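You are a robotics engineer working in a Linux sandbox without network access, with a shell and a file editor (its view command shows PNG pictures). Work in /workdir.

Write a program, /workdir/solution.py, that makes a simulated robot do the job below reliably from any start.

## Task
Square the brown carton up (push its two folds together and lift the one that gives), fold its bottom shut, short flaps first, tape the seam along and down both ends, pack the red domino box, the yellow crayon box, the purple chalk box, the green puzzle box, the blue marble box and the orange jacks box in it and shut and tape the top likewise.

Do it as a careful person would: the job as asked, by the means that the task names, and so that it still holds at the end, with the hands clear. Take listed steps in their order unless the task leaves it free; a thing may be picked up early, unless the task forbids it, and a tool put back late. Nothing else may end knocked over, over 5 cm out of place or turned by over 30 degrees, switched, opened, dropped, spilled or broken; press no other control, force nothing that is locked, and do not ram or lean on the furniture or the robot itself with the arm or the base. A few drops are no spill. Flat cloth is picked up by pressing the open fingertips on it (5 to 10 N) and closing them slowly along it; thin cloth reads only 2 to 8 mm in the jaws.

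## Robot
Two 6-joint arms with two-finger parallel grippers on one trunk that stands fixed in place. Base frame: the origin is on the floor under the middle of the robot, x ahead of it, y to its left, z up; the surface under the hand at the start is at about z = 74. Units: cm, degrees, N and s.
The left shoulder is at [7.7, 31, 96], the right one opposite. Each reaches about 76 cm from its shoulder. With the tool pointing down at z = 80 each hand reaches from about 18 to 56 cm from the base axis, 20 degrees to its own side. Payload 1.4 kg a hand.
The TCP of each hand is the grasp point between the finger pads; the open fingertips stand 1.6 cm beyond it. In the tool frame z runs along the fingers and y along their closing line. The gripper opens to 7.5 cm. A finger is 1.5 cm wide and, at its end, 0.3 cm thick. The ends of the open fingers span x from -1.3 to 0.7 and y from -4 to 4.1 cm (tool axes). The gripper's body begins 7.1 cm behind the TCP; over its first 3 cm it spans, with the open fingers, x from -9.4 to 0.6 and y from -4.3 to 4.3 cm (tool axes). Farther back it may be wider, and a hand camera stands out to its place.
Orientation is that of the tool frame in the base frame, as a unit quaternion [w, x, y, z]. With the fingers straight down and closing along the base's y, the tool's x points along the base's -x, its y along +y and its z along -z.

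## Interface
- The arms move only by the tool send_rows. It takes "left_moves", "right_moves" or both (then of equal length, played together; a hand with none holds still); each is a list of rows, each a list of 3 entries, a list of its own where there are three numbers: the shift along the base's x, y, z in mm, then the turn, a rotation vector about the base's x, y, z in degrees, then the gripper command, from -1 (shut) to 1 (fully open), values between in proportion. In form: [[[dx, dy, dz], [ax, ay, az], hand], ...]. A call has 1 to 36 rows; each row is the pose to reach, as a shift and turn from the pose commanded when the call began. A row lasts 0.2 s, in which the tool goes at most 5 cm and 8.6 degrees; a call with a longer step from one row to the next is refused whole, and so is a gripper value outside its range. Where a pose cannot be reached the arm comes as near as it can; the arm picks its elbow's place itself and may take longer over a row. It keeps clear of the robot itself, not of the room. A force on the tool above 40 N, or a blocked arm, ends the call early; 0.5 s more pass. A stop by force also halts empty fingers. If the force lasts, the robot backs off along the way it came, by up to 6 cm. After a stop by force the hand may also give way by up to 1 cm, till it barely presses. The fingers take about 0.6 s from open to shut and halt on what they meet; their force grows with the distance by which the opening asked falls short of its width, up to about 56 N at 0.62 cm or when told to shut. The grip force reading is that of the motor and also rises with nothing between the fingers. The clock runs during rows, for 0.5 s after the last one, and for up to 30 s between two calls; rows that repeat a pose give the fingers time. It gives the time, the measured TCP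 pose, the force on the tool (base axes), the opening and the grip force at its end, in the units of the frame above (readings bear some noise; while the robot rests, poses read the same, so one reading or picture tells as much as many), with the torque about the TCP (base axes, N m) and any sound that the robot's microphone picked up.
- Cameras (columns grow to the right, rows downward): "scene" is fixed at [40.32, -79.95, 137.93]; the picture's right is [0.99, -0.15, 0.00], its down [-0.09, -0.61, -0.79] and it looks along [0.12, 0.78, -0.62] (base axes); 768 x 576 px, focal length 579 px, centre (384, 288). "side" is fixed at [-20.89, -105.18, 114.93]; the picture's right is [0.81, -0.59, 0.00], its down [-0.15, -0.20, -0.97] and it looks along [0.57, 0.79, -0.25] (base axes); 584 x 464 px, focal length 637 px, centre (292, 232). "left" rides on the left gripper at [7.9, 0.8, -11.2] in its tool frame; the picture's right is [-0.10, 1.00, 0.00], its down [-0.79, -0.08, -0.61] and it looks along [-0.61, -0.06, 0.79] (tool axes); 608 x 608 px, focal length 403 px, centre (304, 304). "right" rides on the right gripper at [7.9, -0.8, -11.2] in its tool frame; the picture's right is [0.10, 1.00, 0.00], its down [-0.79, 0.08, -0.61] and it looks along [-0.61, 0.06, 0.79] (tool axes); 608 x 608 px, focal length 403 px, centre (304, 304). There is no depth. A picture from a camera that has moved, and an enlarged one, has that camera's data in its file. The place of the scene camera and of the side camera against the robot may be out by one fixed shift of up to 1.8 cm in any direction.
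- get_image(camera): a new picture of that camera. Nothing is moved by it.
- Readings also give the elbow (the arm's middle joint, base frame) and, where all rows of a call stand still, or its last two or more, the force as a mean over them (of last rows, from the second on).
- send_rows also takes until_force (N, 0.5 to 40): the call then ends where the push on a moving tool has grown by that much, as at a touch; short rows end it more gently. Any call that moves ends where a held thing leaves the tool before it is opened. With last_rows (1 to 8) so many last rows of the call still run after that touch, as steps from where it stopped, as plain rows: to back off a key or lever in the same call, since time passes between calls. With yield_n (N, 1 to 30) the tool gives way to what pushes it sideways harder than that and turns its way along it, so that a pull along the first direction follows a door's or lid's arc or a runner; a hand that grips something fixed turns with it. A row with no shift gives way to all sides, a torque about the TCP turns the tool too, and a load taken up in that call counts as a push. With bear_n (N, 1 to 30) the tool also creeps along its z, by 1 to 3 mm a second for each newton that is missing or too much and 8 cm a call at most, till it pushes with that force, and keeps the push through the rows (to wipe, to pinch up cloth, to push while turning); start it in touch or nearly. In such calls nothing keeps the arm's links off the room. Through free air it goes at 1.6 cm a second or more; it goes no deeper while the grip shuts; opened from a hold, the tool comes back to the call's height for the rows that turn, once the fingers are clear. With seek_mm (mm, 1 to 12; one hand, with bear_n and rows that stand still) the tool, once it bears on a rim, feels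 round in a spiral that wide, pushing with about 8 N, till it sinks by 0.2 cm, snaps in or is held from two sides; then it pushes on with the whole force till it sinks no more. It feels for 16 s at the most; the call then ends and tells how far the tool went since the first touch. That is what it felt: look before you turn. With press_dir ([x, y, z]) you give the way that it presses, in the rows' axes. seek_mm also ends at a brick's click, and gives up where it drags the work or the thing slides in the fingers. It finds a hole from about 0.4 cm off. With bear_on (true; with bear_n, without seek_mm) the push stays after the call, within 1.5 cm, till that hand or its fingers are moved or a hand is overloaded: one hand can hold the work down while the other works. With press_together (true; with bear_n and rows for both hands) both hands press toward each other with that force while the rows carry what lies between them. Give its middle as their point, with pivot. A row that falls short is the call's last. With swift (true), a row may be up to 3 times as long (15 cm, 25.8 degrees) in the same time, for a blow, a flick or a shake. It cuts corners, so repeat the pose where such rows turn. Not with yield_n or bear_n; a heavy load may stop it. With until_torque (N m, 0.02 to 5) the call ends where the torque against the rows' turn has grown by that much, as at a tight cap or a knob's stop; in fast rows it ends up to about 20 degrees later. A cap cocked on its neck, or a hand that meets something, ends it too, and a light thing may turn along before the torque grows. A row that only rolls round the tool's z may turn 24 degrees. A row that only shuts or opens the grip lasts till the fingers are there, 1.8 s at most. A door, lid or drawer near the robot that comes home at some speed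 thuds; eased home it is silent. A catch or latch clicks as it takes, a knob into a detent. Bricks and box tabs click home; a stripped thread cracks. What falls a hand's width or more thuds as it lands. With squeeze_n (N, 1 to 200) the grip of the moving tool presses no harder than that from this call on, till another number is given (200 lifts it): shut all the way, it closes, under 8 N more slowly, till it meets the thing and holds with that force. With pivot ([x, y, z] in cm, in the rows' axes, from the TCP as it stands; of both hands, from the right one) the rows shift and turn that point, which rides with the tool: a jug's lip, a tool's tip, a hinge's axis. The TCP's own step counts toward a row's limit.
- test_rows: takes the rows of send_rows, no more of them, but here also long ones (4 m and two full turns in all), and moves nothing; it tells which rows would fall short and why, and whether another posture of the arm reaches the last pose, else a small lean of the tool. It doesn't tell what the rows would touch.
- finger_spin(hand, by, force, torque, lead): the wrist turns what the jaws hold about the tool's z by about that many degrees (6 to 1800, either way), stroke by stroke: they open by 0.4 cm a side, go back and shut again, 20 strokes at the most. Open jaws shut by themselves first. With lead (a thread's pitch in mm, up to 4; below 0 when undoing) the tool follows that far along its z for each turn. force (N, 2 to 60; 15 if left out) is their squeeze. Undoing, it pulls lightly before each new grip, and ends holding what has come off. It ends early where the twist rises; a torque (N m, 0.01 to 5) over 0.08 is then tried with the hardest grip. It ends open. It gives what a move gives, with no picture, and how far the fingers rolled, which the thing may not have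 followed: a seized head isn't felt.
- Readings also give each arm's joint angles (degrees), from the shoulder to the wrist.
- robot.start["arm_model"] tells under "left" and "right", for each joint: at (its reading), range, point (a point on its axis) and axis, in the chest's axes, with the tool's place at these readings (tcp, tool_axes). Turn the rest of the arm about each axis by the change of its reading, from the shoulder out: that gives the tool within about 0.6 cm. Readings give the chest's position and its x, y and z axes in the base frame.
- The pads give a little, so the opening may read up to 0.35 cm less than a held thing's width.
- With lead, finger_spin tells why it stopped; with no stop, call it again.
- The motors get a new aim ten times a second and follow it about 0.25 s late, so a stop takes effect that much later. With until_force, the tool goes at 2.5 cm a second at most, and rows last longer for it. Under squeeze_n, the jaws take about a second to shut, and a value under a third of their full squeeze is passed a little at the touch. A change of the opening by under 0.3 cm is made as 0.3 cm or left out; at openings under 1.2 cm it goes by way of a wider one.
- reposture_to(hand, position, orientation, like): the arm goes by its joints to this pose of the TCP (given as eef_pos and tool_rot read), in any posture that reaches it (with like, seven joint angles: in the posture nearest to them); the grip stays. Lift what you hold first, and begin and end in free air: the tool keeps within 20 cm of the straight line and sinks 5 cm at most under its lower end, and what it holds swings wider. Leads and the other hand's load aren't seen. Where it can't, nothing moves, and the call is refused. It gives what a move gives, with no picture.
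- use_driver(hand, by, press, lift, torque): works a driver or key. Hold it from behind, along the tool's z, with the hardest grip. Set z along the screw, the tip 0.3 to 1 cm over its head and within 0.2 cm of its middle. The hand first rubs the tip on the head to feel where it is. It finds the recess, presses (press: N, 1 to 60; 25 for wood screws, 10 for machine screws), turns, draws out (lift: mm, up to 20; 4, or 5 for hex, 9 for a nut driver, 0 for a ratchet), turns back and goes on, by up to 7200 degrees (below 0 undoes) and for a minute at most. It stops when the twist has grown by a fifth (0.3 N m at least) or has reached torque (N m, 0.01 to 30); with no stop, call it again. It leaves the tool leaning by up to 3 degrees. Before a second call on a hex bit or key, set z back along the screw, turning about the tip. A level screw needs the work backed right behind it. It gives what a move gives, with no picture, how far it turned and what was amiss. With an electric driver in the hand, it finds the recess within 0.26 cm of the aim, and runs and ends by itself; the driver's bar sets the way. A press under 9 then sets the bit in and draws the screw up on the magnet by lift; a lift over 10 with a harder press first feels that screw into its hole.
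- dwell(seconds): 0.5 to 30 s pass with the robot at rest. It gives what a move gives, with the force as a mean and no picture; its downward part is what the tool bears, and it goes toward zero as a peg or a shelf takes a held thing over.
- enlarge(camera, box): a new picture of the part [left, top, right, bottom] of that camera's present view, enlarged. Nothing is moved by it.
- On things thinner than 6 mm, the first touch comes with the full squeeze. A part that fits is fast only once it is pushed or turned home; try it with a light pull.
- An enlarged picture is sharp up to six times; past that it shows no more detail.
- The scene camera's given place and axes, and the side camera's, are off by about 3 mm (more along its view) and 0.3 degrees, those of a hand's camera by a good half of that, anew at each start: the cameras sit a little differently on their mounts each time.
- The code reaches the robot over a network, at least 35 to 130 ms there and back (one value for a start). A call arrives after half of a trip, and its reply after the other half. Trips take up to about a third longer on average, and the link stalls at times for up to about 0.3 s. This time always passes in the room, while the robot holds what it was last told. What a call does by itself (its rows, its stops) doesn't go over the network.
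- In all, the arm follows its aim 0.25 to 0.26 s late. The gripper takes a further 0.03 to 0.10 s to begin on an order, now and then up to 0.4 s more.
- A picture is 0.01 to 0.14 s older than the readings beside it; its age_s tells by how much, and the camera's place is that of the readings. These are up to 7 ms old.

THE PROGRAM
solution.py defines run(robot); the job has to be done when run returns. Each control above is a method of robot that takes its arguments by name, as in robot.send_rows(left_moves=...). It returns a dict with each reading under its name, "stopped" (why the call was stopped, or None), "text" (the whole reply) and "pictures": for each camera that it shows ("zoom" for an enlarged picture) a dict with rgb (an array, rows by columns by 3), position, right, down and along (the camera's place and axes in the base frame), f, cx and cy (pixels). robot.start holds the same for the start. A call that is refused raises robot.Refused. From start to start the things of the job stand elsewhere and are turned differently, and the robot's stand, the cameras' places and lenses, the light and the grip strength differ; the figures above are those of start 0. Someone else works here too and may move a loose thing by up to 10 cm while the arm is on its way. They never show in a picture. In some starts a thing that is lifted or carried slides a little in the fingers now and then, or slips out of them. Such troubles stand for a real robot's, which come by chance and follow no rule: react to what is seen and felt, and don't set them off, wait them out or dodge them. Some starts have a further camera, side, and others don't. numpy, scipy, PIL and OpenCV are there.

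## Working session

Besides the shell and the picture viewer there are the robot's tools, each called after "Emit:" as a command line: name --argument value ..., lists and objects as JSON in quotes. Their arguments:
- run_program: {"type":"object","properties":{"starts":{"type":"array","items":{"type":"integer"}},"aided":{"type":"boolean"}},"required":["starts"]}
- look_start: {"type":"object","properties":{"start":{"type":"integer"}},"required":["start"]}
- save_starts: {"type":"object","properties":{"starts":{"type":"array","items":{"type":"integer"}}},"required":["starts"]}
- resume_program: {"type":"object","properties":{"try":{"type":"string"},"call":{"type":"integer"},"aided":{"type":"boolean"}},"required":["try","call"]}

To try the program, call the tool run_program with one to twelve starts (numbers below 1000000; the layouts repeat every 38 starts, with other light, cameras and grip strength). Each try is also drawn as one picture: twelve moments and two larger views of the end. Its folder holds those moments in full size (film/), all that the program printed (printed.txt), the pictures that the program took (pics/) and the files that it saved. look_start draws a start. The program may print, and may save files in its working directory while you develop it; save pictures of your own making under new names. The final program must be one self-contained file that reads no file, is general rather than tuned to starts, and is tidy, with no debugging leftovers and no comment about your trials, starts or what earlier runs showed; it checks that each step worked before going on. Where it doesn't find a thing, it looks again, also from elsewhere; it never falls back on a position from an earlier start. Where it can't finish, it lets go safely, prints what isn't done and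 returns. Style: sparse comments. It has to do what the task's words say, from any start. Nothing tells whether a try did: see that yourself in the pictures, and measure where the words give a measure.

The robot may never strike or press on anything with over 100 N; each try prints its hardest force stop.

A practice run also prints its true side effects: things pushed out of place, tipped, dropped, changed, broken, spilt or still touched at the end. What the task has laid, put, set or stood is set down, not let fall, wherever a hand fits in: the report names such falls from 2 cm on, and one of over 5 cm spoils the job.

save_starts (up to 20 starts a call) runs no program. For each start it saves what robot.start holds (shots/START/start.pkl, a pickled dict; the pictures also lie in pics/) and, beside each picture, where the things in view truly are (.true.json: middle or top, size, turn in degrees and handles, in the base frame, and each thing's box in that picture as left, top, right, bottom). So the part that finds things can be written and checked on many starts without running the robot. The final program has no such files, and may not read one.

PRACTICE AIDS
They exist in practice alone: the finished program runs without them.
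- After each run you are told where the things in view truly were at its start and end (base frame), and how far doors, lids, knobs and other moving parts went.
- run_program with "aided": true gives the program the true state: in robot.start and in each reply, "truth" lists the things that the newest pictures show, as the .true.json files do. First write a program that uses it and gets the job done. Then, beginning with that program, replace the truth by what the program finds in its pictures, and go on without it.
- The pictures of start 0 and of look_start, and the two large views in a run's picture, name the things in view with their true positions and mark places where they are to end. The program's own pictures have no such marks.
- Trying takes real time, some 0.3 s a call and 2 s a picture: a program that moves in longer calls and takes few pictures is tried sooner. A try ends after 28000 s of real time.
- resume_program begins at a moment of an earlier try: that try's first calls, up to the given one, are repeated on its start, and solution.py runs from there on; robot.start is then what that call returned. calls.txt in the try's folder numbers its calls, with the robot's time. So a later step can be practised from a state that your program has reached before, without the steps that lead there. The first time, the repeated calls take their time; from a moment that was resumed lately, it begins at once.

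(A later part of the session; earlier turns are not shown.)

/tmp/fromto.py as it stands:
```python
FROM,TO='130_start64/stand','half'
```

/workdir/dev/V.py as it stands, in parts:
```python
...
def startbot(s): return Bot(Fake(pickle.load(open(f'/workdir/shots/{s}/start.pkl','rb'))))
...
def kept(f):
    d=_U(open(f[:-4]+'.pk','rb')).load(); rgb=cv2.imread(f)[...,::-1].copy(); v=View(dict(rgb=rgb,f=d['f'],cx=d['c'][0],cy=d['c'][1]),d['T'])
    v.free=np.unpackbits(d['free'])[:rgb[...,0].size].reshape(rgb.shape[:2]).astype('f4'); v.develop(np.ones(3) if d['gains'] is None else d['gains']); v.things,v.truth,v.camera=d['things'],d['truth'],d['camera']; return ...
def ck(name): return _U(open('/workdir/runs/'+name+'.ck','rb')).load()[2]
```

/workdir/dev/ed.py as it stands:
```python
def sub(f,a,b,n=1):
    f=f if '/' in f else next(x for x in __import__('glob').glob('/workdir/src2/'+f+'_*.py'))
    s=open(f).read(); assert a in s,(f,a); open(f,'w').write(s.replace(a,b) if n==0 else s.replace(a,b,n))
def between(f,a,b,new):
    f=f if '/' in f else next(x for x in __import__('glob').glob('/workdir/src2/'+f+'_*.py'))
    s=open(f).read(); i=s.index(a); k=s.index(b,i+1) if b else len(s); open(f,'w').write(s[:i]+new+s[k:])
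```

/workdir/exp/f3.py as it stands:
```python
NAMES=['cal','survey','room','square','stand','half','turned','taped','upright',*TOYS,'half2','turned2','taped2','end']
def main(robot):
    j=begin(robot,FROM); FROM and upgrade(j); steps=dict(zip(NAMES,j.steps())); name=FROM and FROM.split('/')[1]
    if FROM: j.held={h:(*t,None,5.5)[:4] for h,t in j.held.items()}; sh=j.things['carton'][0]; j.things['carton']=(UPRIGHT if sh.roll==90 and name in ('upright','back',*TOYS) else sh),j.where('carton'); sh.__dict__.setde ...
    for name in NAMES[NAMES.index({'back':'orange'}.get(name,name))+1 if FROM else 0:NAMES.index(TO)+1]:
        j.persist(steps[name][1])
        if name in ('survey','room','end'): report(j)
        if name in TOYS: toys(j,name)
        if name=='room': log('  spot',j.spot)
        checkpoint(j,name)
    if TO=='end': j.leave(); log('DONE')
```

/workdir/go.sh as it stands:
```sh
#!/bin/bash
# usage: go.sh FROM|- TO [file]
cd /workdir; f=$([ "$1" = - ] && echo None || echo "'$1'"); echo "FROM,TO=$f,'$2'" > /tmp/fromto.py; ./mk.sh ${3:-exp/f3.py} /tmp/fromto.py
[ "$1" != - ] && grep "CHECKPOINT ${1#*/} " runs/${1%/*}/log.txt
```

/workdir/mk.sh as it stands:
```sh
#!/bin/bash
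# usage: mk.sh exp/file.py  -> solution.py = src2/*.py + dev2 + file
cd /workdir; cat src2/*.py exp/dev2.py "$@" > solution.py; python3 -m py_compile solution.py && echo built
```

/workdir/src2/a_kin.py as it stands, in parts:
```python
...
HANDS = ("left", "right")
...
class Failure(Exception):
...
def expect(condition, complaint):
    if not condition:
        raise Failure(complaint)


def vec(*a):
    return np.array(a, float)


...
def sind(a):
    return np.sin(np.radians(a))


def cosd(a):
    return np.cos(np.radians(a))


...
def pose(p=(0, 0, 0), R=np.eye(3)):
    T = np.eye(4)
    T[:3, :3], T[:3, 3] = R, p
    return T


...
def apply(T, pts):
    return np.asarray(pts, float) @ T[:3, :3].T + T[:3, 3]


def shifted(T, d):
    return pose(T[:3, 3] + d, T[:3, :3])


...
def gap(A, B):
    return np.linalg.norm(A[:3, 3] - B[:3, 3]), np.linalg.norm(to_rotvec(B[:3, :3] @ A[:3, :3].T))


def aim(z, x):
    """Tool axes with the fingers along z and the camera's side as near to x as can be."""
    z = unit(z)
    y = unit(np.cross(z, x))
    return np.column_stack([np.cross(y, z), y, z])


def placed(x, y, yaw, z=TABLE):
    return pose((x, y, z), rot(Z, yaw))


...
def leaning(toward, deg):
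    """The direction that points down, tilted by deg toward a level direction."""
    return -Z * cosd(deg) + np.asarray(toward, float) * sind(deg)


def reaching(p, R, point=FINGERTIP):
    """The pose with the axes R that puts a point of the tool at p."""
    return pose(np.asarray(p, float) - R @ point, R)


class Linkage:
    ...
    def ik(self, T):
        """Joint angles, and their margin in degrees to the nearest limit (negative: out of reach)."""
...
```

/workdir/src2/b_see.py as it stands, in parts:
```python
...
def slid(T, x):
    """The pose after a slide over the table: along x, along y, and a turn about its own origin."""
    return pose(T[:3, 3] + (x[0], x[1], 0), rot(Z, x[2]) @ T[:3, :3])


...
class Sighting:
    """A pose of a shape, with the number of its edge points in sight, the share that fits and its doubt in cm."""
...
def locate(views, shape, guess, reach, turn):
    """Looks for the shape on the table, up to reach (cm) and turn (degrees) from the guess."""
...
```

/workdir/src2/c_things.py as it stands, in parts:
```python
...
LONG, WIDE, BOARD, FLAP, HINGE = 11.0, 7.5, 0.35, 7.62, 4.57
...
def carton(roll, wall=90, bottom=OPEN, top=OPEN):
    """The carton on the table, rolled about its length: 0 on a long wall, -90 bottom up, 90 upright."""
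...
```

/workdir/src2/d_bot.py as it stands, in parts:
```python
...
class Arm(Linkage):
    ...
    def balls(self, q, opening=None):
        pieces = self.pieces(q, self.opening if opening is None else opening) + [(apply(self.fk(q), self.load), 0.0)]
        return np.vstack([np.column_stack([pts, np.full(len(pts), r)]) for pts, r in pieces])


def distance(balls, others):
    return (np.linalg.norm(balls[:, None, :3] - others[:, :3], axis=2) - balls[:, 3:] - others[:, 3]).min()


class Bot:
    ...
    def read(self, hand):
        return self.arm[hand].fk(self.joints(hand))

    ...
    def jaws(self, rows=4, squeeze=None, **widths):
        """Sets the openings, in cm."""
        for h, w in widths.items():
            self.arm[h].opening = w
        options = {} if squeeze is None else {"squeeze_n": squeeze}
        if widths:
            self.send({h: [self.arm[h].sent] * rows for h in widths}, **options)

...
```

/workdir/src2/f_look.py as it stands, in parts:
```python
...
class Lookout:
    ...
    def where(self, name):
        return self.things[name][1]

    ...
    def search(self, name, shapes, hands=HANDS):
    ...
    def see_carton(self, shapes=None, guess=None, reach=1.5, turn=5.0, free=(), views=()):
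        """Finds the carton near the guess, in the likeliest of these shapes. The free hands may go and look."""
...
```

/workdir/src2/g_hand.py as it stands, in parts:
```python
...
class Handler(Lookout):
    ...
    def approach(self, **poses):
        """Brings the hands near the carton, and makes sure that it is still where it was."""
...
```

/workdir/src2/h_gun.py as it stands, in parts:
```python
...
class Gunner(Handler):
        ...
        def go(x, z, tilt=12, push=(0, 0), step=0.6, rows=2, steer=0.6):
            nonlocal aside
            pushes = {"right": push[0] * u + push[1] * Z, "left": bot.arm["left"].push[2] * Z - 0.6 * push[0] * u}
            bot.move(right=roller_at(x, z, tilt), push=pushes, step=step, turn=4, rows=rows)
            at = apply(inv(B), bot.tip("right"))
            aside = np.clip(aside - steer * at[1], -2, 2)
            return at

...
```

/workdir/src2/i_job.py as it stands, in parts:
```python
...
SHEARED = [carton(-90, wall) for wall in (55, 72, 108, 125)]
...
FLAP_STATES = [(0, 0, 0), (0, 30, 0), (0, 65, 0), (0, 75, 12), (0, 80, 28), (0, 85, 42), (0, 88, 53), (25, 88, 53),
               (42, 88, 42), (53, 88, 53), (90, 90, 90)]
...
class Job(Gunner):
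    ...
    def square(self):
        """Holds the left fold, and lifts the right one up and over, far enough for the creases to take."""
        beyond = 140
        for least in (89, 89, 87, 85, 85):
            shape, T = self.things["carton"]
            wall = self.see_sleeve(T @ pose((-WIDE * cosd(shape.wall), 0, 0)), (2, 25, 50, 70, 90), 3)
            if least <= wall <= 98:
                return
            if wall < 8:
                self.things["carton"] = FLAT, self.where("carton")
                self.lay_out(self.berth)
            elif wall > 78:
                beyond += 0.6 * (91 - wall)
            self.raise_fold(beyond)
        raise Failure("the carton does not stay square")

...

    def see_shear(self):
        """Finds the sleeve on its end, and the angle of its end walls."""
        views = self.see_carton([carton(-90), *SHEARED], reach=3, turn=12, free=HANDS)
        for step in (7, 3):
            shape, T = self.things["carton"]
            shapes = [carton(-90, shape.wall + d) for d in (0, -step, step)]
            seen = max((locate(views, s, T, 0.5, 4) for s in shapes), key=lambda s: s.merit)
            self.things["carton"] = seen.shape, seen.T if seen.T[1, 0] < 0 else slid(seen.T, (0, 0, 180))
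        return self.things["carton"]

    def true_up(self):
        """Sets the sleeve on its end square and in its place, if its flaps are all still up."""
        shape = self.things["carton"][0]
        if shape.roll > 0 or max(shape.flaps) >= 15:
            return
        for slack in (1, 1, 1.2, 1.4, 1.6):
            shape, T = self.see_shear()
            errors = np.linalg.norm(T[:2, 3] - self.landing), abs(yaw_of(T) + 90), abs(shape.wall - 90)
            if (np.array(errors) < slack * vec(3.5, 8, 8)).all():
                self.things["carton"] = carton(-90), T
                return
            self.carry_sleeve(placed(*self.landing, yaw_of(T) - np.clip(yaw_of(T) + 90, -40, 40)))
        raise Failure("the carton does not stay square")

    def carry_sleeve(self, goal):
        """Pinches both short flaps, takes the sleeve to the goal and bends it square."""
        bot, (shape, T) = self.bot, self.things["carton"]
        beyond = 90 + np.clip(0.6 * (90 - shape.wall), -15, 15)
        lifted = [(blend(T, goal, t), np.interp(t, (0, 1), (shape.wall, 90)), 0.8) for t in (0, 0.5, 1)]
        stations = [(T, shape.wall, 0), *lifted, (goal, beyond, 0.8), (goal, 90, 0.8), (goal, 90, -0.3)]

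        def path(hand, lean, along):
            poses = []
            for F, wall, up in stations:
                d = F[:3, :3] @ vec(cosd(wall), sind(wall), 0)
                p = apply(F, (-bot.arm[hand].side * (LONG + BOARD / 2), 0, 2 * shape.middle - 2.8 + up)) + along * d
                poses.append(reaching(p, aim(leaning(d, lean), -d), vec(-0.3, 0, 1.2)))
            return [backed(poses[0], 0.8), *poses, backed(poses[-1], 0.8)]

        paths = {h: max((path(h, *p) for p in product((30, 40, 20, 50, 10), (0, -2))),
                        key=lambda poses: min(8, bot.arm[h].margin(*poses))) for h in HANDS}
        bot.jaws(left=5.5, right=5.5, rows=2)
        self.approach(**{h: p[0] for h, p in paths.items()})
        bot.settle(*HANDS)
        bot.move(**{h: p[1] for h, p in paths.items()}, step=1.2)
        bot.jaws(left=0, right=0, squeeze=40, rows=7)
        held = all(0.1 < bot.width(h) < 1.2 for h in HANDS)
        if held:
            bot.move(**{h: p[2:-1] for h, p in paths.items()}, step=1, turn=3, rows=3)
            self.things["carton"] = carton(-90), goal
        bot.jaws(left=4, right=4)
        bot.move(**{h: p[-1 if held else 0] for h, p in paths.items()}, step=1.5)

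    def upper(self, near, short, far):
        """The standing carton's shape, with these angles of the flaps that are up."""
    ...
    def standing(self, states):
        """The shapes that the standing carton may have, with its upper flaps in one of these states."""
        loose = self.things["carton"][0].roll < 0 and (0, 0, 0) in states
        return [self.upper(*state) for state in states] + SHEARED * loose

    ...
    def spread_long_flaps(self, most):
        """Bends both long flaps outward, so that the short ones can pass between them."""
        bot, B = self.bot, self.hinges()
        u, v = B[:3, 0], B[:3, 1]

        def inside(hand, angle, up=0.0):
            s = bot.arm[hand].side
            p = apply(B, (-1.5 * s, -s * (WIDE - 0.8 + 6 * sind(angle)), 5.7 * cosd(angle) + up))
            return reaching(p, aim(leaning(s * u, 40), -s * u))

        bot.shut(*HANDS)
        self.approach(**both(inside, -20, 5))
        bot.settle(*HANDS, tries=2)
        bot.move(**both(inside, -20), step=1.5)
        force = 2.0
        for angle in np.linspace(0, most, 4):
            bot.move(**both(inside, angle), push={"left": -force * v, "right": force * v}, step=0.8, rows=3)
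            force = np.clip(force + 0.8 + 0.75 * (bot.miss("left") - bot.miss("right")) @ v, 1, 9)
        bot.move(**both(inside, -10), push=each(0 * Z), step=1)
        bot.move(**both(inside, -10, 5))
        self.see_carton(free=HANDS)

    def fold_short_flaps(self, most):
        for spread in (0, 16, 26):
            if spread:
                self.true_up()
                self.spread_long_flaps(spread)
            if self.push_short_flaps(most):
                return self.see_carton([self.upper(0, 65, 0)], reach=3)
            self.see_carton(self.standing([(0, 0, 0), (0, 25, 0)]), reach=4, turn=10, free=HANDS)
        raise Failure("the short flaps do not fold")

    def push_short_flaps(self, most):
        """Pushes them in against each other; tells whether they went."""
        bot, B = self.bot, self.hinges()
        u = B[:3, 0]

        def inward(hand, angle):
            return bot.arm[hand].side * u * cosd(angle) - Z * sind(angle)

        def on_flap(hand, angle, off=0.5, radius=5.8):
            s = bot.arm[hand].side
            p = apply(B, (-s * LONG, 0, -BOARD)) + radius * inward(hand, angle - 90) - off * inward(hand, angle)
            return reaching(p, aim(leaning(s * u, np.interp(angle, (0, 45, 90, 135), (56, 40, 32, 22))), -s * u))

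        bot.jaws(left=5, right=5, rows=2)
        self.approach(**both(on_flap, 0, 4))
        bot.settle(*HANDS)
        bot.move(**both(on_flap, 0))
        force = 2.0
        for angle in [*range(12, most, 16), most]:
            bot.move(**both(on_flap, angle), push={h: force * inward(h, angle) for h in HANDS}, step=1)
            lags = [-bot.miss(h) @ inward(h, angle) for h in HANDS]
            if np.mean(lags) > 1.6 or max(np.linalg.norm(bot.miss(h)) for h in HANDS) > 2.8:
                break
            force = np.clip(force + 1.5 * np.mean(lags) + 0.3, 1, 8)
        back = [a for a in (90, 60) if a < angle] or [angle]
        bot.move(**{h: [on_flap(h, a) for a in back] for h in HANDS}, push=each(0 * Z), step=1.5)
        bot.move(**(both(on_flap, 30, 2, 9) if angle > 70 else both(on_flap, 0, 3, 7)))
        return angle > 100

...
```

```bash
cd /workdir; cat > dev/shear2.py <<'E'
exec(open('/workdir/dev/V.py').read())
def flaps(T): return {''.join(w[0] for w in k.split()[2:]): t['now'] for k, t in T.items() if k.startswith('brown carton') and 'now' in t}
W=np.arange(80,105,2)
for d in sorted(glob.glob('runs/120_*')+glob.glob('runs/126_*')+glob.glob('runs/130_*')):
    fs=sorted(glob.glob(d+'/s*see_sleeve_scene.pk'))
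    if len(fs)<2: continue
    f=fs[-1]; v=kept(f[:-3]+'.png'); fl=flaps(v.truth); w=fl.get('lw',fl.get('rw',180-fl['bw'] if 'bw' in fl else np.nan))
    sh,T=ck(d[5:]+'/square').things['carton']; C=T@pose((-WIDE*cosd(sh.wall),0,0))
    y=np.array([Sighting([v],carton(0,int(a)),C@pose((WIDE*cosd(a),0,0))).merit for a in W]); p=np.exp((y-y.max())/(0.03*y.max()))
    print(d[5:],len(fs),'true',w,'seen',sh.wall,'soft %.1f'%((p*W).sum()/p.sum()),flush=True)
E
python3 dev/shear2.py; grep -h "left wall turns\|right wall turns" runs/130_start6*/*.txt 2>/dev/null | head -2 | cut -c1-200; grep -n "raise_fold" runs/130_start64/trace.txt | tail -12 | cut -c1-220
```

```text
120_start40 2 true 91.4 seen 91 soft 91.8
120_start44 3 true 92.5 seen 93 soft 93.2
120_start45 2 true 91.0 seen 92 soft 91.2
120_start46 2 true 91.1 seen 91 soft 91.5
120_start47 2 true 91.2 seen 91 soft 90.7
120_start48 2 true 91.1 seen 91 soft 91.7
120_start49 2 true 91.3 seen 91 soft 91.8
126_start51 2 true 91.3 seen 91 soft 91.3
126_start52 2 true 91.1 seen 91 soft 90.9
126_start53 3 true 91.2 seen 91 soft 91.7
126_start54 2 true 91.2 seen 92 soft 92.0
126_start55 2 true 89.0 seen 90 soft 89.4
126_start56 2 true 91.1 seen 91 soft 91.0
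126_start57 2 true 91.2 seen 91 soft 91.5
126_start88 2 true 91.2 seen 91 soft 91.9
130_start58 3 true 91.1 seen 91 soft 90.8
130_start59 2 true 90.9 seen 91 soft 90.5
130_start60 2 true 90.8 seen 91 soft 91.0
130_start61 3 true 91.1 seen 90 soft 90.6
130_start62 2 true 91.2 seen 91 soft 91.3
130_start63 2 true 91.1 seen 91 soft 91.0
130_start64 3 true 92.2 seen 93 soft 92.6
130_start65 2 true 91.1 seen 91 soft 90.7
147:229 raise_fold:1998>settle:838 l [51.   2.8 76. ] e[ 0.4 -0.3  0.8] r2 w0.0 r [ 52.6 -26.1  88.2] e[0.1 0.  0.8] r1 w0.0
148:230 square:1971>raise_fold:2012 l [51.   2.3 75.9] e[ 0.4 -0.8  1.9] r3 w0.0 p[-0. -0. -3.]
149:231 square:1971>raise_fold:2013 l [51.1  1.1 75.6] e[ 0.3 -0.5  1.6] r3 w0.0 p[-0. -0. -3.] r [ 52.5 -24.5  88.3] e[ 0.1 -0.3  0.9] r1 w0.0
150:232 square:1971>raise_fold:2016 l [51.1  1.1 75.6] e[ 0.4 -0.5  1.6] r3 w0.0 p[ 0. -2. -3.] r [ 52.4 -21.3  88.6] e[0.2 0.8 0.9] r2 w0.0 p[-0.  2. -0.]
151:233 square:1971>raise_fold:2022 l [51.1  1.  75.6] e[ 0.4 -0.6  1.6] r3 w0.0 p[ 0. -2. -3.] r [ 51.8 -18.8  87.5] e[-0.3  1.2 -0.3] r4 w0.0 p[-0.  2. -2.]
152:234 square:1971>raise_fold:2023 l [51.1  1.  75.6] e[ 0.4 -0.6  1.6] r3 w0.0 p[ 0. -2. -3.] r [ 52.  -18.6  87. ] e[-0.1  1.5 -0.8] r3 w0.0 p[-0.  1. -9.]
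153:235 square:1971>raise_fold:2024 l [48.4 17.7 81.4] e[-1.3  0.1 -2.6] r4 w0.0 r [ 51.8 -18.1  85. ] e[-0.3  2.  -2.9] r5 w0.0 p[-0.  1. -9.]
154:236 square:1971>raise_fold:2026 r [ 51.  -15.4  83.2] e[-0.9  1.3 -3.7] r5 w0.0 p[-0.  1. -8.]
155:237 square:1971>raise_fold:2026 r [ 51.  -13.   82.7] e[-0.7  0.6 -2.8] r3 w0.0 p[-0.  1. -6.]
156:238 square:1971>raise_fold:2026 r [ 51.  -11.4  81.3] e[-0.4 -2.5  0.4] r5 w0.0 p[-0.  1. -6.]
157:240 square:1971>raise_fold:2028 r [ 51.8 -19.9  86. ] e[-0.3  0.3 -1.6] r1 w0.0 p[-0. -0. -2.]
158:241 square:1971>raise_fold:2029 r [ 52.8 -29.   92. ] e[ 0.1  0.1 -0.4] r0 w0.0
```

```bash
cd /workdir; python3 - <<'E'
exec(open('/workdir/dev/ed.py').read())
sub('i',"beyond = 140\n","beyond = 142\n")
sub('i',"beyond += 0.6 * (91 - wall)","beyond += 0.6 * (92 - wall)")
between('i',"    def see_shear(self):","    def true_up(self):",'''    def see_shear(self):
        """Finds the sleeve on its end, and the angle of its end walls."""
        views = self.see_carton([carton(-90), *SHEARED], reach=3, turn=12, free=HANDS)
        for step in (4, 2):
            shape, T = self.things["carton"]
            found = [locate(views, carton(-90, shape.wall + k * step), T, 0.5, 4) for k in range(-3, 4)]
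            weights = np.exp([25 * s.merit for s in found])
            wall = round(np.average([s.shape.wall for s in found], weights=weights))
            T = min(found, key=lambda s: abs(s.shape.wall - wall)).T
            self.things["carton"] = carton(-90, wall), T if T[1, 0] < 0 else slid(T, (0, 0, 180))
        return self.things["carton"]

''')
sub('i','''if its flaps are all still up."""
        shape = self.things["carton"][0]
        if shape.roll > 0 or max(shape.flaps) >= 15:''','''if its flaps are all still up."""
        shape = self.things["carton"][0]
        if shape.roll > 0 or max(shape.flaps) > 30:''')
sub('i',"slack * vec(3.5, 8, 8)","slack * vec(3.5, 8, 2.9)")
sub('i',"beyond = 90 + np.clip(0.6 * (90 - shape.wall), -15, 15)","beyond = 90 + np.clip(np.interp(90 - shape.wall, (-22, -2, 2, 22), (-15, -5, 5, 15)), -15, 15)")
sub('i',"beyond = 90 + np.clip(np.interp(90 - shape.wall, (-22, -2, 2, 22), (-15, -5, 5, 15)), -15, 15)","beyond = np.interp(shape.wall, (66, 88, 92, 114), (105, 95, 85, 75))")
sub('i',"bot.jaws(left=5.5, right=5.5, rows=2)\n        self.approach(**{h: p[0] for h, p in paths.items()})","bot.jaws(left=7, right=7, rows=2)\n        self.approach(**{h: p[0] for h, p in paths.items()})")
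between('i',"    def fold_short_flaps(self, most):","    def push_short_flaps(self, most):",'''    def fold_short_flaps(self, most):
        for spread in (0, 16, 26):
            if spread:
                self.true_up()
                self.spread_long_flaps(spread)
            before, went = self.where("carton"), self.push_short_flaps(most)
            shapes = [self.upper(0, 65, 0)] if went else self.standing([(0, 0, 0), (0, 25, 0)])
            self.see_carton(shapes, reach=3 if went else 4, turn=10, free=() if went else HANDS)
            # where only one flap gives, the carton is pushed aside
            if went and (np.array(gap(before, self.where("carton"))) < (2.5, 11)).all():
                return
            if went:
                self.see_carton(self.standing(FLAP_STATES[:2]), reach=2, free=HANDS)
        raise Failure("the short flaps do not fold")

''')
E
python3 - <<'E'
exec(open('/workdir/dev/V.py').read())
b=startbot(0); 
for pos in ((43,-13),(49,-8)):
  B=shifted(placed(*pos,-90),(carton(-90).middle+HINGE-0.1)*Z); u=B[:3,0]
  def inside(hand,angle,x,up=0):
    s=b.arm[hand].side; p=apply(B,(x*s,-s*(WIDE-0.8+6*sind(angle)),5.7*cosd(angle)+up)); return reaching(p,aim(leaning(s*u,40),-s*u))
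  for a,x in ((-20,-1.5),(-10,-1.5),(-10,-0.5),(0,0.5),(0,-1.5),(8,0.5),(16,0.5)):
    q={h:b.arm[h].ik(inside(h,a,x)) for h in HANDS}
    print(pos,a,x,'%.1f'%distance(b.arm['left'].balls(q['left'][0],0.0),b.arm['right'].balls(q['right'][0],0.0)),[round(q[h][1]) for h in HANDS])
E
```

```text
(43, -13) -20 -1.5 0.4 [27, 16]
(43, -13) -10 -1.5 2.3 [31, 13]
(43, -13) -10 -0.5 3.2 [27, 14]
(43, -13) 0 0.5 4.5 [27, 13]
(43, -13) 0 -1.5 4.4 [34, 11]
(43, -13) 8 0.5 6.1 [30, 11]
(43, -13) 16 0.5 7.7 [34, 9]
(49, -8) -20 -1.5 0.4 [17, -3]
(49, -8) -10 -1.5 1.5 [21, -8]
(49, -8) -10 -0.5 2.4 [18, -9]
(49, -8) 0 0.5 3.0 [20, -16]
(49, -8) 0 -1.5 2.8 [25, -14]
(49, -8) 8 0.5 4.0 [23, -20]
(49, -8) 16 0.5 4.9 [27, -24]
```

```bash
cd /workdir; python3 - <<'E'
exec(open('/workdir/dev/ed.py').read())
between('i',"    def fold_short_flaps(self, most):","    def push_short_flaps(self, most):",'''    def fold_short_flaps(self, most):
        for spread in (0, 16, 26):
            if spread:
                self.true_up()
                self.spread_long_flaps(spread)
            before = self.where("carton")
            if self.push_short_flaps(most):
                self.see_carton([self.upper(0, 65, 0)], reach=3)
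                # where only one flap gives, the carton is pushed aside
                shift, turn = gap(before, self.where("carton"))
                return expect(shift < 2.5 and turn < 11, "a short flap is still up")
            self.see_carton(self.standing([(0, 0, 0), (0, 25, 0)]), reach=4, turn=10, free=HANDS)
        raise Failure("the short flaps do not fold")

''')
sub('i','''        u, v = B[:3, 0], B[:3, 1]

        def inside(hand, angle, up=0.0):
            s = bot.arm[hand].side
            p = apply(B, (-1.5 * s, ''','''        u, v, limp = B[:3, 0], B[:3, 1], self.things["carton"][0].limp

        def inside(hand, angle, up=0.0):
            s, along = bot.arm[hand].side, 0.5 if limp and angle >= 0 else -1.5
            p = apply(B, (along * s, ''')
E
sed -n '/def spread_long_flaps/,/bot.shut/p' src2/i_job.py; awk 'length>120{print FILENAME": "FNR}' src2/*.py; ./go.sh 130_start64/stand half
```

```text
    def spread_long_flaps(self, most):
        """Bends both long flaps outward, so that the short ones can pass between them."""
        bot, B = self.bot, self.hinges()
        u, v, limp = B[:3, 0], B[:3, 1], self.things["carton"][0].limp

        def inside(hand, angle, up=0.0):
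            s, along = bot.arm[hand].side, 0.5 if limp and angle >= 0 else -1.5
            p = apply(B, (along * s, -s * (WIDE - 0.8 + 6 * sind(angle)), 5.7 * cosd(angle) + up))
            return reaching(p, aim(leaning(s * u, 40), -s * u))

        bot.shut(*HANDS)
built
CHECKPOINT stand call 290 t 480.9 real 465
```

Emit:
resume_program --try "130_start64" --call 290 --aided true

```text
start 64: the program ran to its end; ended at 945 s after 328 calls; force stops 0; side effects: none; picture: runs/133_start64/film.png
truly, at the start (base frame, cm): brown carton middle [53.1, -24.1, 74.2], turned -83.0 degrees; red domino box middle [46.7, 6.0, 75.7], turned -175.0 degrees; brown carton inside top [49.1, -24.6, 81.8], turned -83.0 degrees; yellow crayon box middle [56.4, 2.9, 75.1], turned 87.0 degrees; purple chalk box middle [45.9, -0.8, 75.3], turned -178.0 degrees; green puzzle box middle [64.4, 22.9, 75.8], turned -128.0 degrees; blue marble box middle [53.9, 13.5, 75.8], turned -14.0 degrees; orange jacks box middle [65.0, -4.5, 75.5], turned 50.0 degrees; brown carton left bottom flap middle [44.7, -21.7, 74.8], turned to 0.0 degrees (shut 90.0, open 0.0); brown carton front bottom flap middle [44.8, -25.2, 74.2], turned to 0.0 degrees (shut 90.0, open 0.0); brown carton left wall middle [52.6, -20.6, 74.8], turned to 2.0 degrees (shut 90.0, open 0.0); brown carton back bottom flap middle [46.7, -40.1, 75.1], turned to 0.0 degrees (shut 90.0, open 0.0); brown carton left top flap middle [60.6, -19.6, 74.8], turned to 0.0 degrees (shut 90.0, open 0.0); pink gift tray middle [60.0, 57.8, 76.5], turned -90.0 degrees; brown carton right bottom flap middle [47.5, -43.5, 74.4], turned to -0.0 degrees (shut 90.0, open 0.0); brown carton front top flap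 middle [61.4, -23.0, 74.2], turned to 0.0 degrees (shut 90.0, open 0.0)
truly, at the end (base frame, cm): brown carton middle [41.9, -13.2, 86.1], turned -91.0 degrees; red domino box middle [44.4, 10.5, 75.7], turned -169.0 degrees; brown carton inside top [49.6, -13.3, 90.1], turned -91.0 degrees; yellow crayon box middle [42.3, 17.5, 75.1], turned 91.0 degrees; purple chalk box middle [45.5, 28.7, 75.3], turned 161.0 degrees; green puzzle box middle [64.4, 22.9, 75.8], turned -128.0 degrees; blue marble box middle [53.2, 13.9, 75.8], turned -33.0 degrees; orange jacks box middle [63.6, 10.9, 75.5], turned -7.0 degrees; brown carton left bottom flap middle [49.8, -5.7, 90.3], turned to 90.0 degrees (shut 90.0, open 0.0); brown carton left wall middle [49.8, -1.9, 86.1], turned to 91.5 degrees (shut 90.0, open 0.0); brown carton front bottom flap middle [45.7, -13.2, 90.7], turned to 90.3 degrees (shut 90.0, open 0.0); brown carton right bottom flap middle [49.3, -20.5, 90.3], turned to 90.0 degrees (shut 90.0, open 0.0); brown carton back bottom flap middle [53.5, -12.9, 90.7], turned to 90.3 degrees (shut 90.0, open 0.0); brown carton right wall middle [49.4, -24.3, 86.1], turned to 91.5 degrees (shut 90.0, open 0.0); brown carton left top flap middle [49.8, -2.0, 78.2], turned to 1.2 degrees (shut 90.0, open 0.0); brown carton back wall middle [57.3, -13.0, 86.1], turned to 88.5 degrees (shut 90.0, open 0.0)
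truly, parts that move: brown carton left bottom flap turns from 90 (shut) to 0 (open) degrees: 0 at the start, -1.1 to 117.4 on the way, 90 at the end; brown carton front bottom flap turns from 90 (shut) to 0 (open) degrees: 0 at the start, -1.5 to 90.3 on the way, 90.3 at the end; brown carton left wall turns from 90 (shut) to 0 (open) degrees: 2 at the start, 2 to 91.6 on the way, 91.5 at the end; brown carton back bottom flap turns from 90 (shut) to 0 (open) degrees: 0 at the start, 0 to 90.3 on the way, 90.3 at the end; brown carton left top flap turns from 90 (shut) to 0 (open) degrees: 0 at the start, 0 to 1.3 on the way, 1.2 at the end; brown carton right bottom flap turns from 90 (shut) to 0 (open) degrees: -0 at the start, -0.1 to 124.7 on the way, 90 at the end; brown carton front top flap turns from 90 (shut) to 0 (open) degrees: 0 at the start, 0 to 1.6 on the way, 1.2 at the end; brown carton right wall turns from 90 (shut) to 0 (open) degrees: 86.3 at the start, 86.1 to 91.6 on the way, 91.5 at the end
```

```bash
cd /workdir; cat runs/133_start64/log.txt | cut -c1-200 | head -40
```

```text
  see true_up:2140>see_shear:2124 (50.1,-6.1,-87)->(50.1,-6.1,-87) r-90 w90 n859 sh0.52 sc0.34 v3 | [42.8, -6.5, 86.1] yaw -86.0 tilt 90 wall 86.3 
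  see true_up:2140>see_shear:2124 (49.0,-8.2,-90)->(49.2,-8.3,-91) r-90 w90 n396 sh0.89 sc0.50 v1 | [41.9, -8.5, 86.1] yaw -90.0 tilt 90 wall 90.4 
  see fold_and_tape:2428>fold_short_flaps:2224 (49.2,-8.3,-91)->(48.9,-7.9,-90) r-90 w90 n264 sh0.95 sc0.46 v1 | [41.6, -7.9, 86.1] yaw -90.0 tilt 90 wall 89.4 lbf=62 rbf=64
  see fold_and_tape:2430>fold_far_flap:2320 (48.9,-7.9,-90)->(49.0,-7.9,-91) r-90 w90 n223 sh0.94 sc0.65 v1 | [41.7, -8.1, 86.1] yaw -91.0 tilt 90 wall 90.5 bbf=74 lbf=89 rbf=88
  see fold_and_tape:2430>fold_far_flap:2331 (49.0,-7.9,-91)->(48.0,-7.6,-92) r-90 w90 n270 sh0.78 sc0.43 v1 | [40.7, -7.6, 86.1] yaw -92.0 tilt 90 wall 91.1 bbf=90 lbf=90 rbf=90
  see fold_and_tape:2432>fold_near_flap:2363 (48.0,-7.6,-92)->(49.2,-7.6,-92) r-90 w90 n600 sh0.67 sc0.21 v2 | [41.9, -7.8, 86.1] yaw -92.0 tilt 90 wall 91.6 bbf=90 fbf=90 lbf=90 rbf=90
  held [-0.4  0.2  0.2  0.2 -0.1 -0.9] mid [ 48.4 -34.5  99. ] tilt 90 ([48.8, -34.1, 98.4], 90)
  !! FAIL tape_half:2403>strip:1861 the roller is not on the carton
  see g:2865>recover:2612 (49.2,-7.6,-92)->(49.2,-7.5,-93) r-90 w90 n886 sh0.66 sc0.30 v3 | [41.9, -7.7, 86.1] yaw -93.0 tilt 90 wall 91.6 bbf=90 fbf=90 lbf=90 rbf=90
  see slide:1661>clamp:1639 (49.0,-13.0,-90)->(49.2,-13.0,-91) r-90 w90 n880 sh0.61 sc0.37 v3 | [42.0, -13.2, 86.1] yaw -91.0 tilt 90 wall 91.6 bbf=90 fbf=90 lbf=90 rbf=90
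  see fold_and_tape:2434>tape_half:2401 (49.2,-13.0,-91)->(49.1,-12.8,-92) r-90 w90 n344 sh0.77 sc0.37 v2 | [41.8, -13.2, 86.1] yaw -91.0 tilt 90 wall 91.6 bbf=90 fbf=90 lbf=90 rbf=90
  held [-0.4  0.2  0.3 -0.3 -0.2 -0.9] mid [ 48.5 -39.3  99. ] tilt 90 ([48.9, -38.9, 98.4], 90)
  held [ 0.1 -0.2  0.1  0.6 -0.  -0.8] mid [ 48.6 -41.4 109.2] tilt 90 ([49.1, -40.9, 108.6], 89)
  see tape_half:2407>tape_reaches:2387 (49.1,-12.8,-92)->(49.3,-12.6,-91) r-90 w90 n514 sh0.67 sc0.38 v2 | [42.0, -13.2, 86.1] yaw -91.0 tilt 90 wall 91.5 bbf=90 fbf=90 lbf=90 rbf=90
  tape [ 6.3 16.3] rips 9 True
  see tape_half:2408>let_up:2414 (49.3,-12.6,-91)->(49.2,-13.1,-91) r-90 w90 n869 sh0.52 sc0.31 v3 | [41.9, -13.2, 86.1] yaw -91.0 tilt 90 wall 91.5 bbf=90 fbf=90 lbf=90 rbf=90
CHECKPOINT half call 618 t 945.3 real 457
```

```bash
cd /workdir; cat src2/h_gun.py; grep -n "strip:" runs/133_start64/trace.txt | cut -c1-220 | head -24
```

```text
# ---------------------------------------------------------------- the tape gun

TAPING_GRIP = pose(HANDLE, aim(leaning(X, 15), X))


def handle_grips():
    """Grips from above for carrying the gun, the steadiest first."""
    for flip, lean, along in product((1, -1), (15, 28, 40, 50, 0, -15, -30, -42), (-9.5, -11.5, -14, -16.5)):
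        corner = vec(0.7 if lean * flip >= 0 else -1.3, 0, 1.6)
        grip = reaching((along, HANDLE[1], 0.7), aim(leaning(X, lean), -flip * X), corner)
        if GUN.parts[0].outside(apply(grip, outline(2.2))).min() > 0.3 and grip[0, 3] > -17:
            yield grip


CARRYING_GRIPS = sorted(handle_grips(), key=lambda grip: grip[0, 3] < -16)


class Gunner(Handler):
    """Moves the tape gun, and lays tape with it."""

    def gun_grips(self, T, least=0.0, among=CARRYING_GRIPS):
        return [grip for grip in among if self.ease("right", T @ grip, 5.5, ["gun"]) >= least]

    def move_gun(self, places):
        """Carries the gun to the first of these places that one grip serves, or else to where it is easier to take."""
        now = self.where("gun")
        grips = {least: self.gun_grips(now, least) for least in (0.5, 0)}
        if not grips[0]:
            return self.draw_near("gun")

        def first(places):
            return next(((grip, T) for T in places for least in grips
                         for grip in self.gun_grips(T, least, grips[least])), None)

        def halfway():
            found = self.free_places("gun", (38, 44, 50), (-48, -54, -60), range(-60, 61, 20))
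            found.sort(key=lambda p: abs(yaw_of(p[1]) + 25) / 10 - min(p[0], 4))
            return (T for room, T in found if room > 1.5 and gap(T, now)[1] > 15)

        choice = first(places) or first(halfway())
        expect(choice, "there is no place within reach for the tape gun")
        self.take("right", "gun", self.as_planned("gun", choice[0], 5.5), 200, 2.2, GUN_WEIGHT)
        self.put("right", choice[1], 5.5)
        self.see_gun()

    def tip_gun_over(self):
        """Pushes the gun, which stands on an edge, over onto its plate."""
        bot, (shape, T) = self.bot, self.things["gun"]
        way = -(T @ shape.frame)[:3, 2]
        path = self.poking("right", [apply(T @ shape.frame, 7.8 * Z) + 3.4 * Z], [])
        expect(path, "the fallen tape gun is out of reach")
        bot.shut("right")
        bot.make_way("right", path[0])
        bot.travel("right", shifted(path[0], 5 * Z - 2 * way))
        bot.move(right=path[0], step=1.5)
        bot.move(right=shifted(path[0], 8.5 * way), step=0.7)
        bot.move(right=shifted(path[0], 4 * way + 7 * Z))
        self.things["gun"] = GUN, shifted(T, 8 * way)
        self.find("gun")

    def turn_gun_up(self):
        """Takes the gun, which lies hub down, by its handle and stands it on the rim of its roll."""
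        (shape, now), edge = self.things["gun"], tape_gun(-100, 5)
        grips = [shape.frame @ turned(G, rot(X, 180), (0, HANDLE[1], 2.9)) for G in CARRYING_GRIPS]
        grips = [G for G in grips if self.ease("right", now @ G, 5.5, ["gun"]) >= 0]
        places = self.free_places("gun", np.arange(32, 66, 4), np.arange(-72, -30, 4), range(0, 360, 20), shape=edge)
        places.sort(key=lambda p: np.linalg.norm(p[1][:2, 3] - (45, -55)) - 3 * min(p[0], 7))
        ends = [T @ edge.frame @ inv(shape.frame) for room, T in places if room > 3]
        grip, end = next(((G, T) for least in (0.5, 0) for T in ends for G in grips[:4]
                          if self.ease("right", T @ G, 7.5, ["gun"]) >= least), (None, None))
        if grip is None:
            return self.draw_near("gun")
        self.take("right", "gun", self.as_planned("gun", grip, 5.5), 200, 2.2, GUN_WEIGHT)
        self.put("right", end, 7.5, away=Z - 7 * (end @ grip)[:3, 2])
        self.find("gun")

    def right_gun(self):
        for _ in range(6):
            if self.things["gun"][0] is GUN:
                return
            self.turn_gun_up() if self.things["gun"][0].roll == 180 else self.tip_gun_over()
        raise Failure("the tape gun does not come to lie on its plate")

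    def see_gun(self):
        seen = locate([self.bot.view("right")], GUN, self.where("gun"), 3, 15)
        if seen.sure:
            self.things["gun"] = GUN, seen.T
        else:
            self.find("gun")

    def gun_ready(self, T, least=0.0):
        return self.ease("right", T @ TAPING_GRIP, 5.5, ["gun"]) >= least and not self.in_the_way(GUN, T)

    def stage_gun(self):
        """Lays the gun out of the way, turned so that the wrist can take it for taping."""
        for _ in range(6):
            self.right_gun()
            now = self.where("gun")
            if self.gun_ready(now):
                return
            yaws = 10, 22, 35, -110, -125
            places = self.free_places("gun", np.arange(32, 66, 3), np.arange(-76, -44, 3), yaws, self.zones)
            near = self.gun_home if gap(now, self.gun_home)[0] > 12 else now
            places.sort(key=lambda p: gap(p[1], near)[0] + gap(p[1], near)[1] / 8 - 3 * min(p[0], 4))
            self.move_gun(T for least in (0.9, 0.3) for room, T in places if room > 1.5 and self.gun_ready(T, least))
        raise Failure("the tape gun cannot be laid ready")

    def return_gun(self):
        if self.gun_home is None:
            return
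        for _ in range(6):
            self.right_gun()
            off = gap(*(T @ pose((-4, -1, 0)) for T in (self.where("gun"), self.gun_home)))
            if off[0] < 2 and off[1] < 10:
                return
            self.move_gun([self.gun_home])
        raise Failure("the tape gun is not back in its place")

    def pick_gun(self):
        def plan():
            if self.things["gun"][0] is not GUN or not self.gun_ready(self.where("gun")):
                raise Moved("the tape gun has moved")
            return TAPING_GRIP, 5.5, np.eye(4)

        self.take("right", "gun", plan, 200, 2.2, GUN_WEIGHT)
        self.sit_gun(self.bot.arm["right"].grip)

    def rest_gun(self):
        self.put("right", *self.held["right"][2:])
        self.see_gun()

    def sit_gun(self, grip):
        self.bot.arm["right"].carry(GUN, grip, GUN_WEIGHT, apply(inv(grip), ROLLER))

    def see_gun_held(self):
        """Sees how the gun, held upright, sits between the pads."""
        bot, arm = self.bot, self.bot.arm["right"]
        views = [bot.view("right")]
        tool = bot.read("right")
        guess = tool @ inv(arm.grip)
        views.append(bot.view("scene", guess[:3, 3], 20))

        def slip(T, x):
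            return nudged(tool, x) @ inv(tool) @ T

        def fit(x, z, turn):
            start = slip(guess, vec(x, 0, z, 0, turn, 0))
            return Sighting(views, GUN, start, (1.2, 0.8, 0.5, 0.3, 0.2), slip, (0.5, 0.15, 0.5, 1.5, 5, 1.5))

        seen = max((fit(*x) for x in product((0, -1.2, 1.2), (0, -0.8, 0.8), (0, -7, 7, -16, 16))),
                   key=lambda s: s.share + min(s.count, 80) / 200 - 0.01 * gap(s.T, guess)[1])
        expect(seen.share > 0.5 and seen.count > 25, "the tape gun is not to be seen in the hand")
        self.sit_gun(inv(seen.T) @ tool)

    def strip(self, B, force, midway):
        """Rolls tape up the right end wall and along the seam to past its middle. B lies amid the upper hinges."""
        bot, arm, u = self.bot, self.bot.arm["right"], B[:3, 0]
        wall, top, aside = LONG + BOARD + 0.9, 1.3, 0.0

        def roller_at(x, z, tilt):
            down, axle = leaning(-u, tilt), np.cross(u, Z)
            R = np.column_stack([down, np.cross(axle, down), axle])
            return reaching(apply(B, (x, aside, z)), R, ROLLER) @ arm.grip

        def go(x, z, tilt=12, push=(0, 0), step=0.6, rows=2, steer=0.6):
            nonlocal aside
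            pushes = {"right": push[0] * u + push[1] * Z, "left": bot.arm["left"].push[2] * Z - 0.6 * push[0] * u}
            bot.move(right=roller_at(x, z, tilt), push=pushes, step=step, turn=4, rows=rows)
            at = apply(inv(B), bot.tip("right"))
            aside = np.clip(aside - steer * at[1], -2, 2)
            return at

        def up_the_wall():
            go(wall + 2.5, -6.2, step=1.5, steer=0)
            bot.settle("right")
            bot.heard = ""
            edge, ahead = go(wall, -6.2, push=(-1, 0))[0], 0.0
            for z, share in ((-6.4, 0.6), (-6.4, 1), (-4.6, 1), (-3, 1), (-1.6, 1), (-0.5, 0.9), (top - 0.9, 0.7)):
                at = go(np.clip(edge, wall - 2, wall + 2), z - ahead, push=(-share * force, share * (z < 0)))
                if at[2] > 0:
                    break
                edge, ahead = at[0], np.clip(ahead + 0.7 * (at[2] - z) * (z > -6), -1, 2)
                expect(abs(edge - wall) < 2.5, "the roller is not on the carton's wall")
            return edge

        bot.travel("right", roller_at(wall + 6, -5, 12), step=2.5)
        self.see_gun_held()
        for shift in (0, 1.5, -3):
            B, aside = B @ pose(shift * Y), 0.0
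            edge = up_the_wall()
            if "rip" in bot.heard:
                go(edge - 0.2, top + 1.1, push=(-0.5, 0))
                go(edge - 2.1, top + 0.9)
                at = go(edge - 2.1, top, push=(-1, -force - 1), rows=5)
                for x, tilt in ((8.5, 15), (6.5, 15), (4.5, 15), (2, 22), (0, 25), (-2, 25)):
                    expect(at[2] > -1.5, "the roller is not on the carton")
                    if x == 2:
                        midway()
                    rips = bot.heard.count("rip")
                    at = go(x, np.clip(at[2], top - 1, top + 1), tilt, push=(-1.5, -force - 3))
                    force = min(force + (bot.heard.count("rip") == rips), 8)
                go(at[0], at[2], 30, steer=0, rows=4)
                go(at[0], at[2] + 4, 35, steer=0, step=1)
                go(8, 10, 30, step=2, steer=0)
                break
            go(edge, -1, steer=0)
            go(edge + 2.5, -1, steer=0, step=1)
        go(19, 7, 20, step=2, steer=0)
        self.see_gun_held()

    def tape_seen(self, B, views):
        """How far tape runs from the top's right edge: down the end wall, and along the seam."""
        runs = []
        for way, normal, length in ((-Z, X, 7), (-X, Z, 21.5)):
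            steps = np.arange(0.8, length, 0.5)
            line = apply(B, (LONG + BOARD) * X + steps[:, None, None] * way + np.outer((-4.5, -1.1, 1.1, 4.5), Y))
            taped = np.zeros(len(steps), bool)
            for view in views:
                if unit(apply(inv(B), view.T[:3, 3]) - LONG * X) @ normal > 0.15:
                    pixels = view.project(line)
                    tint = np.log(view.sample(view.rgb, pixels) + 0.01) @ (1, 0, -1)
                    card = np.where(view.sample(view.free, pixels[:, ::3]) > 0.99, tint[:, ::3], 9).min(1)
                    middle = np.where(view.sample(view.free, pixels[:, 1:3]) > 0.99, tint[:, 1:3], 0).max(1)
                    taped |= (middle > card + 0.2) & (card > 0.1)
            bare = ~(taped[:-1] | taped[1:])
            runs.append(steps[np.append(bare, True).argmax()])
        return runs
113:462 strip:1851>travel:933 l [49.3 -5.2 90.5] e[-1.1 -0.1 -1. ] r3 w3.54 p[ -0.  -0. -22.] r [ 48.9 -26.2  85.9] e[ 0.4 -0.4  0.2] r1 w2.19
126:478 strip:1857>go:1833 l [49.4 -5.3 90.5] e[-1.  -0.2 -1. ] r3 w3.54 p[ -0.  -0. -22.] r [ 48.6 -19.4  91.6] e[-0.2  0.2 -1.4] r1 w2.19 p[0. 0. 0.]
127:479 strip:1858>go:1833 l [49.4 -5.2 90.5] e[-1.  -0.1 -1. ] r3 w3.54 p[  0.   0. -22.] r [ 48.7 -19.2  91.5] e[-0.3 -1.5 -1.3] r3 w2.19
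128:480 strip:1859>go:1833 l [49.4 -5.3 90.5] e[-1.  -0.2 -1. ] r3 w3.54 p[ -0.  -1. -22.] r [ 45.9 -19.9  87.4] e[-3.1 -2.2 -4.6] r9 w2.19 p[ 0.  1. -6.] heard: rip, snap
181:557 strip:1851>travel:933 l [49.  -4.7 90.5] e[-0.3  0.4 -0.9] r2 w3.54 p[ -0.  -0. -18.] r [ 49.  -31.1  85.8] e[ 0.4 -0.   0.2] r1 w2.19
194:573 strip:1857>go:1833 l [49.1 -4.7 90.5] e[-0.3  0.3 -0.9] r2 w3.54 p[ -0.  -0. -18.] r [ 48.5 -24.   92.4] e[-0.1  0.9 -0.6] r2 w2.19 p[0. 0. 0.]
195:574 strip:1858>go:1833 l [49.1 -4.7 90.5] e[-0.3  0.4 -0.9] r2 w3.54 p[  0.   0. -18.] r [ 48.6 -22.7  92.1] e[-0.3  0.4 -0.8] r1 w2.19
196:575 strip:1859>go:1833 l [49.1 -4.7 90.4] e[-0.3  0.4 -1. ] r2 w3.54 p[ -0.  -1. -18.] r [ 48.7 -22.7  91.8] e[-0.3  0.4 -0.2] r1 w2.19 p[ 0.  1. -6.] heard: rip
197:576 strip:1865>go:1833 l [49.1 -4.7 90.4] e[-0.3  0.3 -1. ] r2 w3.54 p[ -0.  -1. -18.] r [ 49.  -21.2  91.7] e[-0.1  0.1 -0.1] r1 w2.19 p[ 0.  1. -8.] heard: rip
198:577 strip:1865>go:1833 l [49.1 -4.7 90.4] e[-0.3  0.3 -1. ] r2 w3.51 p[ -0.  -1. -18.] r [ 48.9 -18.7  91.7] e[-0.1  0.6 -0. ] r1 w2.19 p[ 0.  1. -8.] heard: rip
199:578 strip:1865>go:1833 l [49.1 -4.7 90.4] e[-0.3  0.3 -1. ] r2 w3.51 p[ -0.  -1. -18.] r [ 49.  -16.5  91.7] e[-0.1  0.8  0. ] r2 w2.19 p[ 0.  1. -8.] heard: rip
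200:579 strip:1865>go:1833 l [49.1 -4.7 90.4] e[-0.3  0.3 -1. ] r2 w3.51 p[ -0.  -1. -18.] r [ 49.  -14.3  91.7] e[-0.2  0.5 -0. ] r1 w2.19 p[ 0.  1. -8.] heard: rip
201:581 strip:1865>go:1833 l [49.1 -4.7 90.4] e[-0.3  0.3 -1. ] r2 w3.51 p[ -0.  -1. -18.] r [ 49.1 -12.4  91.6] e[-0.2  0.4 -0. ] r1 w2.19 p[ 0.  1. -8.] heard: rip
202:583 strip:1865>go:1833 l [49.1 -4.7 90.4] e[-0.3  0.3 -1. ] r2 w3.51 p[ -0.  -1. -18.] r [ 49.1 -10.   91.7] e[-0.2  0.8  0.1] r1 w2.19 p[ 0.  1. -8.] heard: rip
203:585 strip:1867>go:1833 l [49.1 -4.7 90.4] e[-0.3  0.4 -0.9] r2 w3.51 p[  0.   0. -18.] r [49.4 -9.6 92.1] e[-0.1  0.4  0.4] r0 w2.19
204:587 strip:1868>go:1833 l [49.1 -4.7 90.5] e[-0.3  0.4 -0.9] r2 w3.51 p[  0.   0. -18.] r [49.4 -9.8 94.8] e[-0.   0.2 -0.9] r0 w2.19
205:589 strip:1869>go:1833 l [49.1 -4.7 90.5] e[-0.3  0.4 -0.9] r2 w3.51 p[  0.   0. -18.] r [ 49.5 -20.9 100.2] e[ 0.4 -0.1 -0.4] r1 w2.19 heard: snap
206:590 strip:1873>go:1833 l [49.1 -4.7 90.5] e[-0.3  0.4 -0.9] r2 w3.51 p[  0.   0. -18.] r [ 48.6 -31.4  96.9] e[-0.2  0.4 -0.7] r1 w2.19
```

```bash
cd /workdir; python3 - <<'E'
import re,glob,numpy as np
out=[]
for f in sorted(glob.glob('runs/12[06]_*/trace.txt')+glob.glob('runs/11[678]_*/trace.txt')+glob.glob('runs/130_*/trace.txt')):
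    L=[l for l in open(f) if 'strip:' in l and '>go' in l]
    for a,b,c in zip(L,L[1:],L[2:]):
        ra,rb,rc=[l.split(' r [')[1] for l in (a,b,c)]
        if re.search(r'p\[ ?-?0\. +-?[01]\. +-?0\.\]',ra) and 'p[' not in rb and re.search(r'p\[.* -[6-9]\.\]',rc):
            e=[np.array(re.search(r' e\[([^\]]*)\]',r)[1].split(),float) for r in (ra,rb,rc)]; out.append((f[5:-10],*np.round(e,1).tolist()))
print(len(out)); E=np.array([o[1:] for o in out])
print(np.percentile(E[:,0,2],[0,5,25,50,75,100]),np.percentile(E[:,1,1],[0,5,25,50,75,100]))
for o in sorted(out,key=lambda o:o[2][1])[:8]: print(o)
E
```

```text
167
[-1.  -0.5  0.   0.3  0.5  1.1] [-2.3 -0.1  0.1  0.2  0.3  0.5]
('130_start64', [0.2, -0.5, -0.6], [0.6, -2.3, -0.5], [-2.5, -2.1, -3.4])
('130_start64', [-0.4, -0.5, -0.5], [-0.3, -2.3, -0.6], [-3.2, -2.1, -3.9])
('130_start64', [-0.3, -0.5, -0.4], [-0.2, -2.2, -0.6], [-3.1, -2.0, -3.1])
('130_start64', [0.1, -0.5, -0.8], [-0.1, -2.2, -1.3], [-3.7, -1.8, -4.9])
('116_start24', [0.5, 0.7, -0.2], [0.4, -0.7, -0.6], [0.4, -0.8, -0.1])
('117_start36', [-0.5, 0.3, -1.0], [0.1, -0.4, -0.3], [0.1, 0.4, 0.2])
('126_start51', [0.1, 0.7, -0.0], [-0.1, -0.2, 0.0], [-0.4, 0.2, 0.1])
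('116_start28', [0.2, 0.6, -0.1], [0.1, -0.1, -0.3], [0.3, 0.4, 0.2])
```

```bash
cd /workdir; python3 - <<'E'
exec(open('/workdir/dev/ed.py').read())
sub('h',"""                go(edge - 2.1, top + 0.9)
""","""                for rise in (0.9, 2.0, 3.0):
                    if go(edge - 2.1, top + rise)[0] < edge - 1.1:
                        break
""")
E
./go.sh - end
```

```text
built
```

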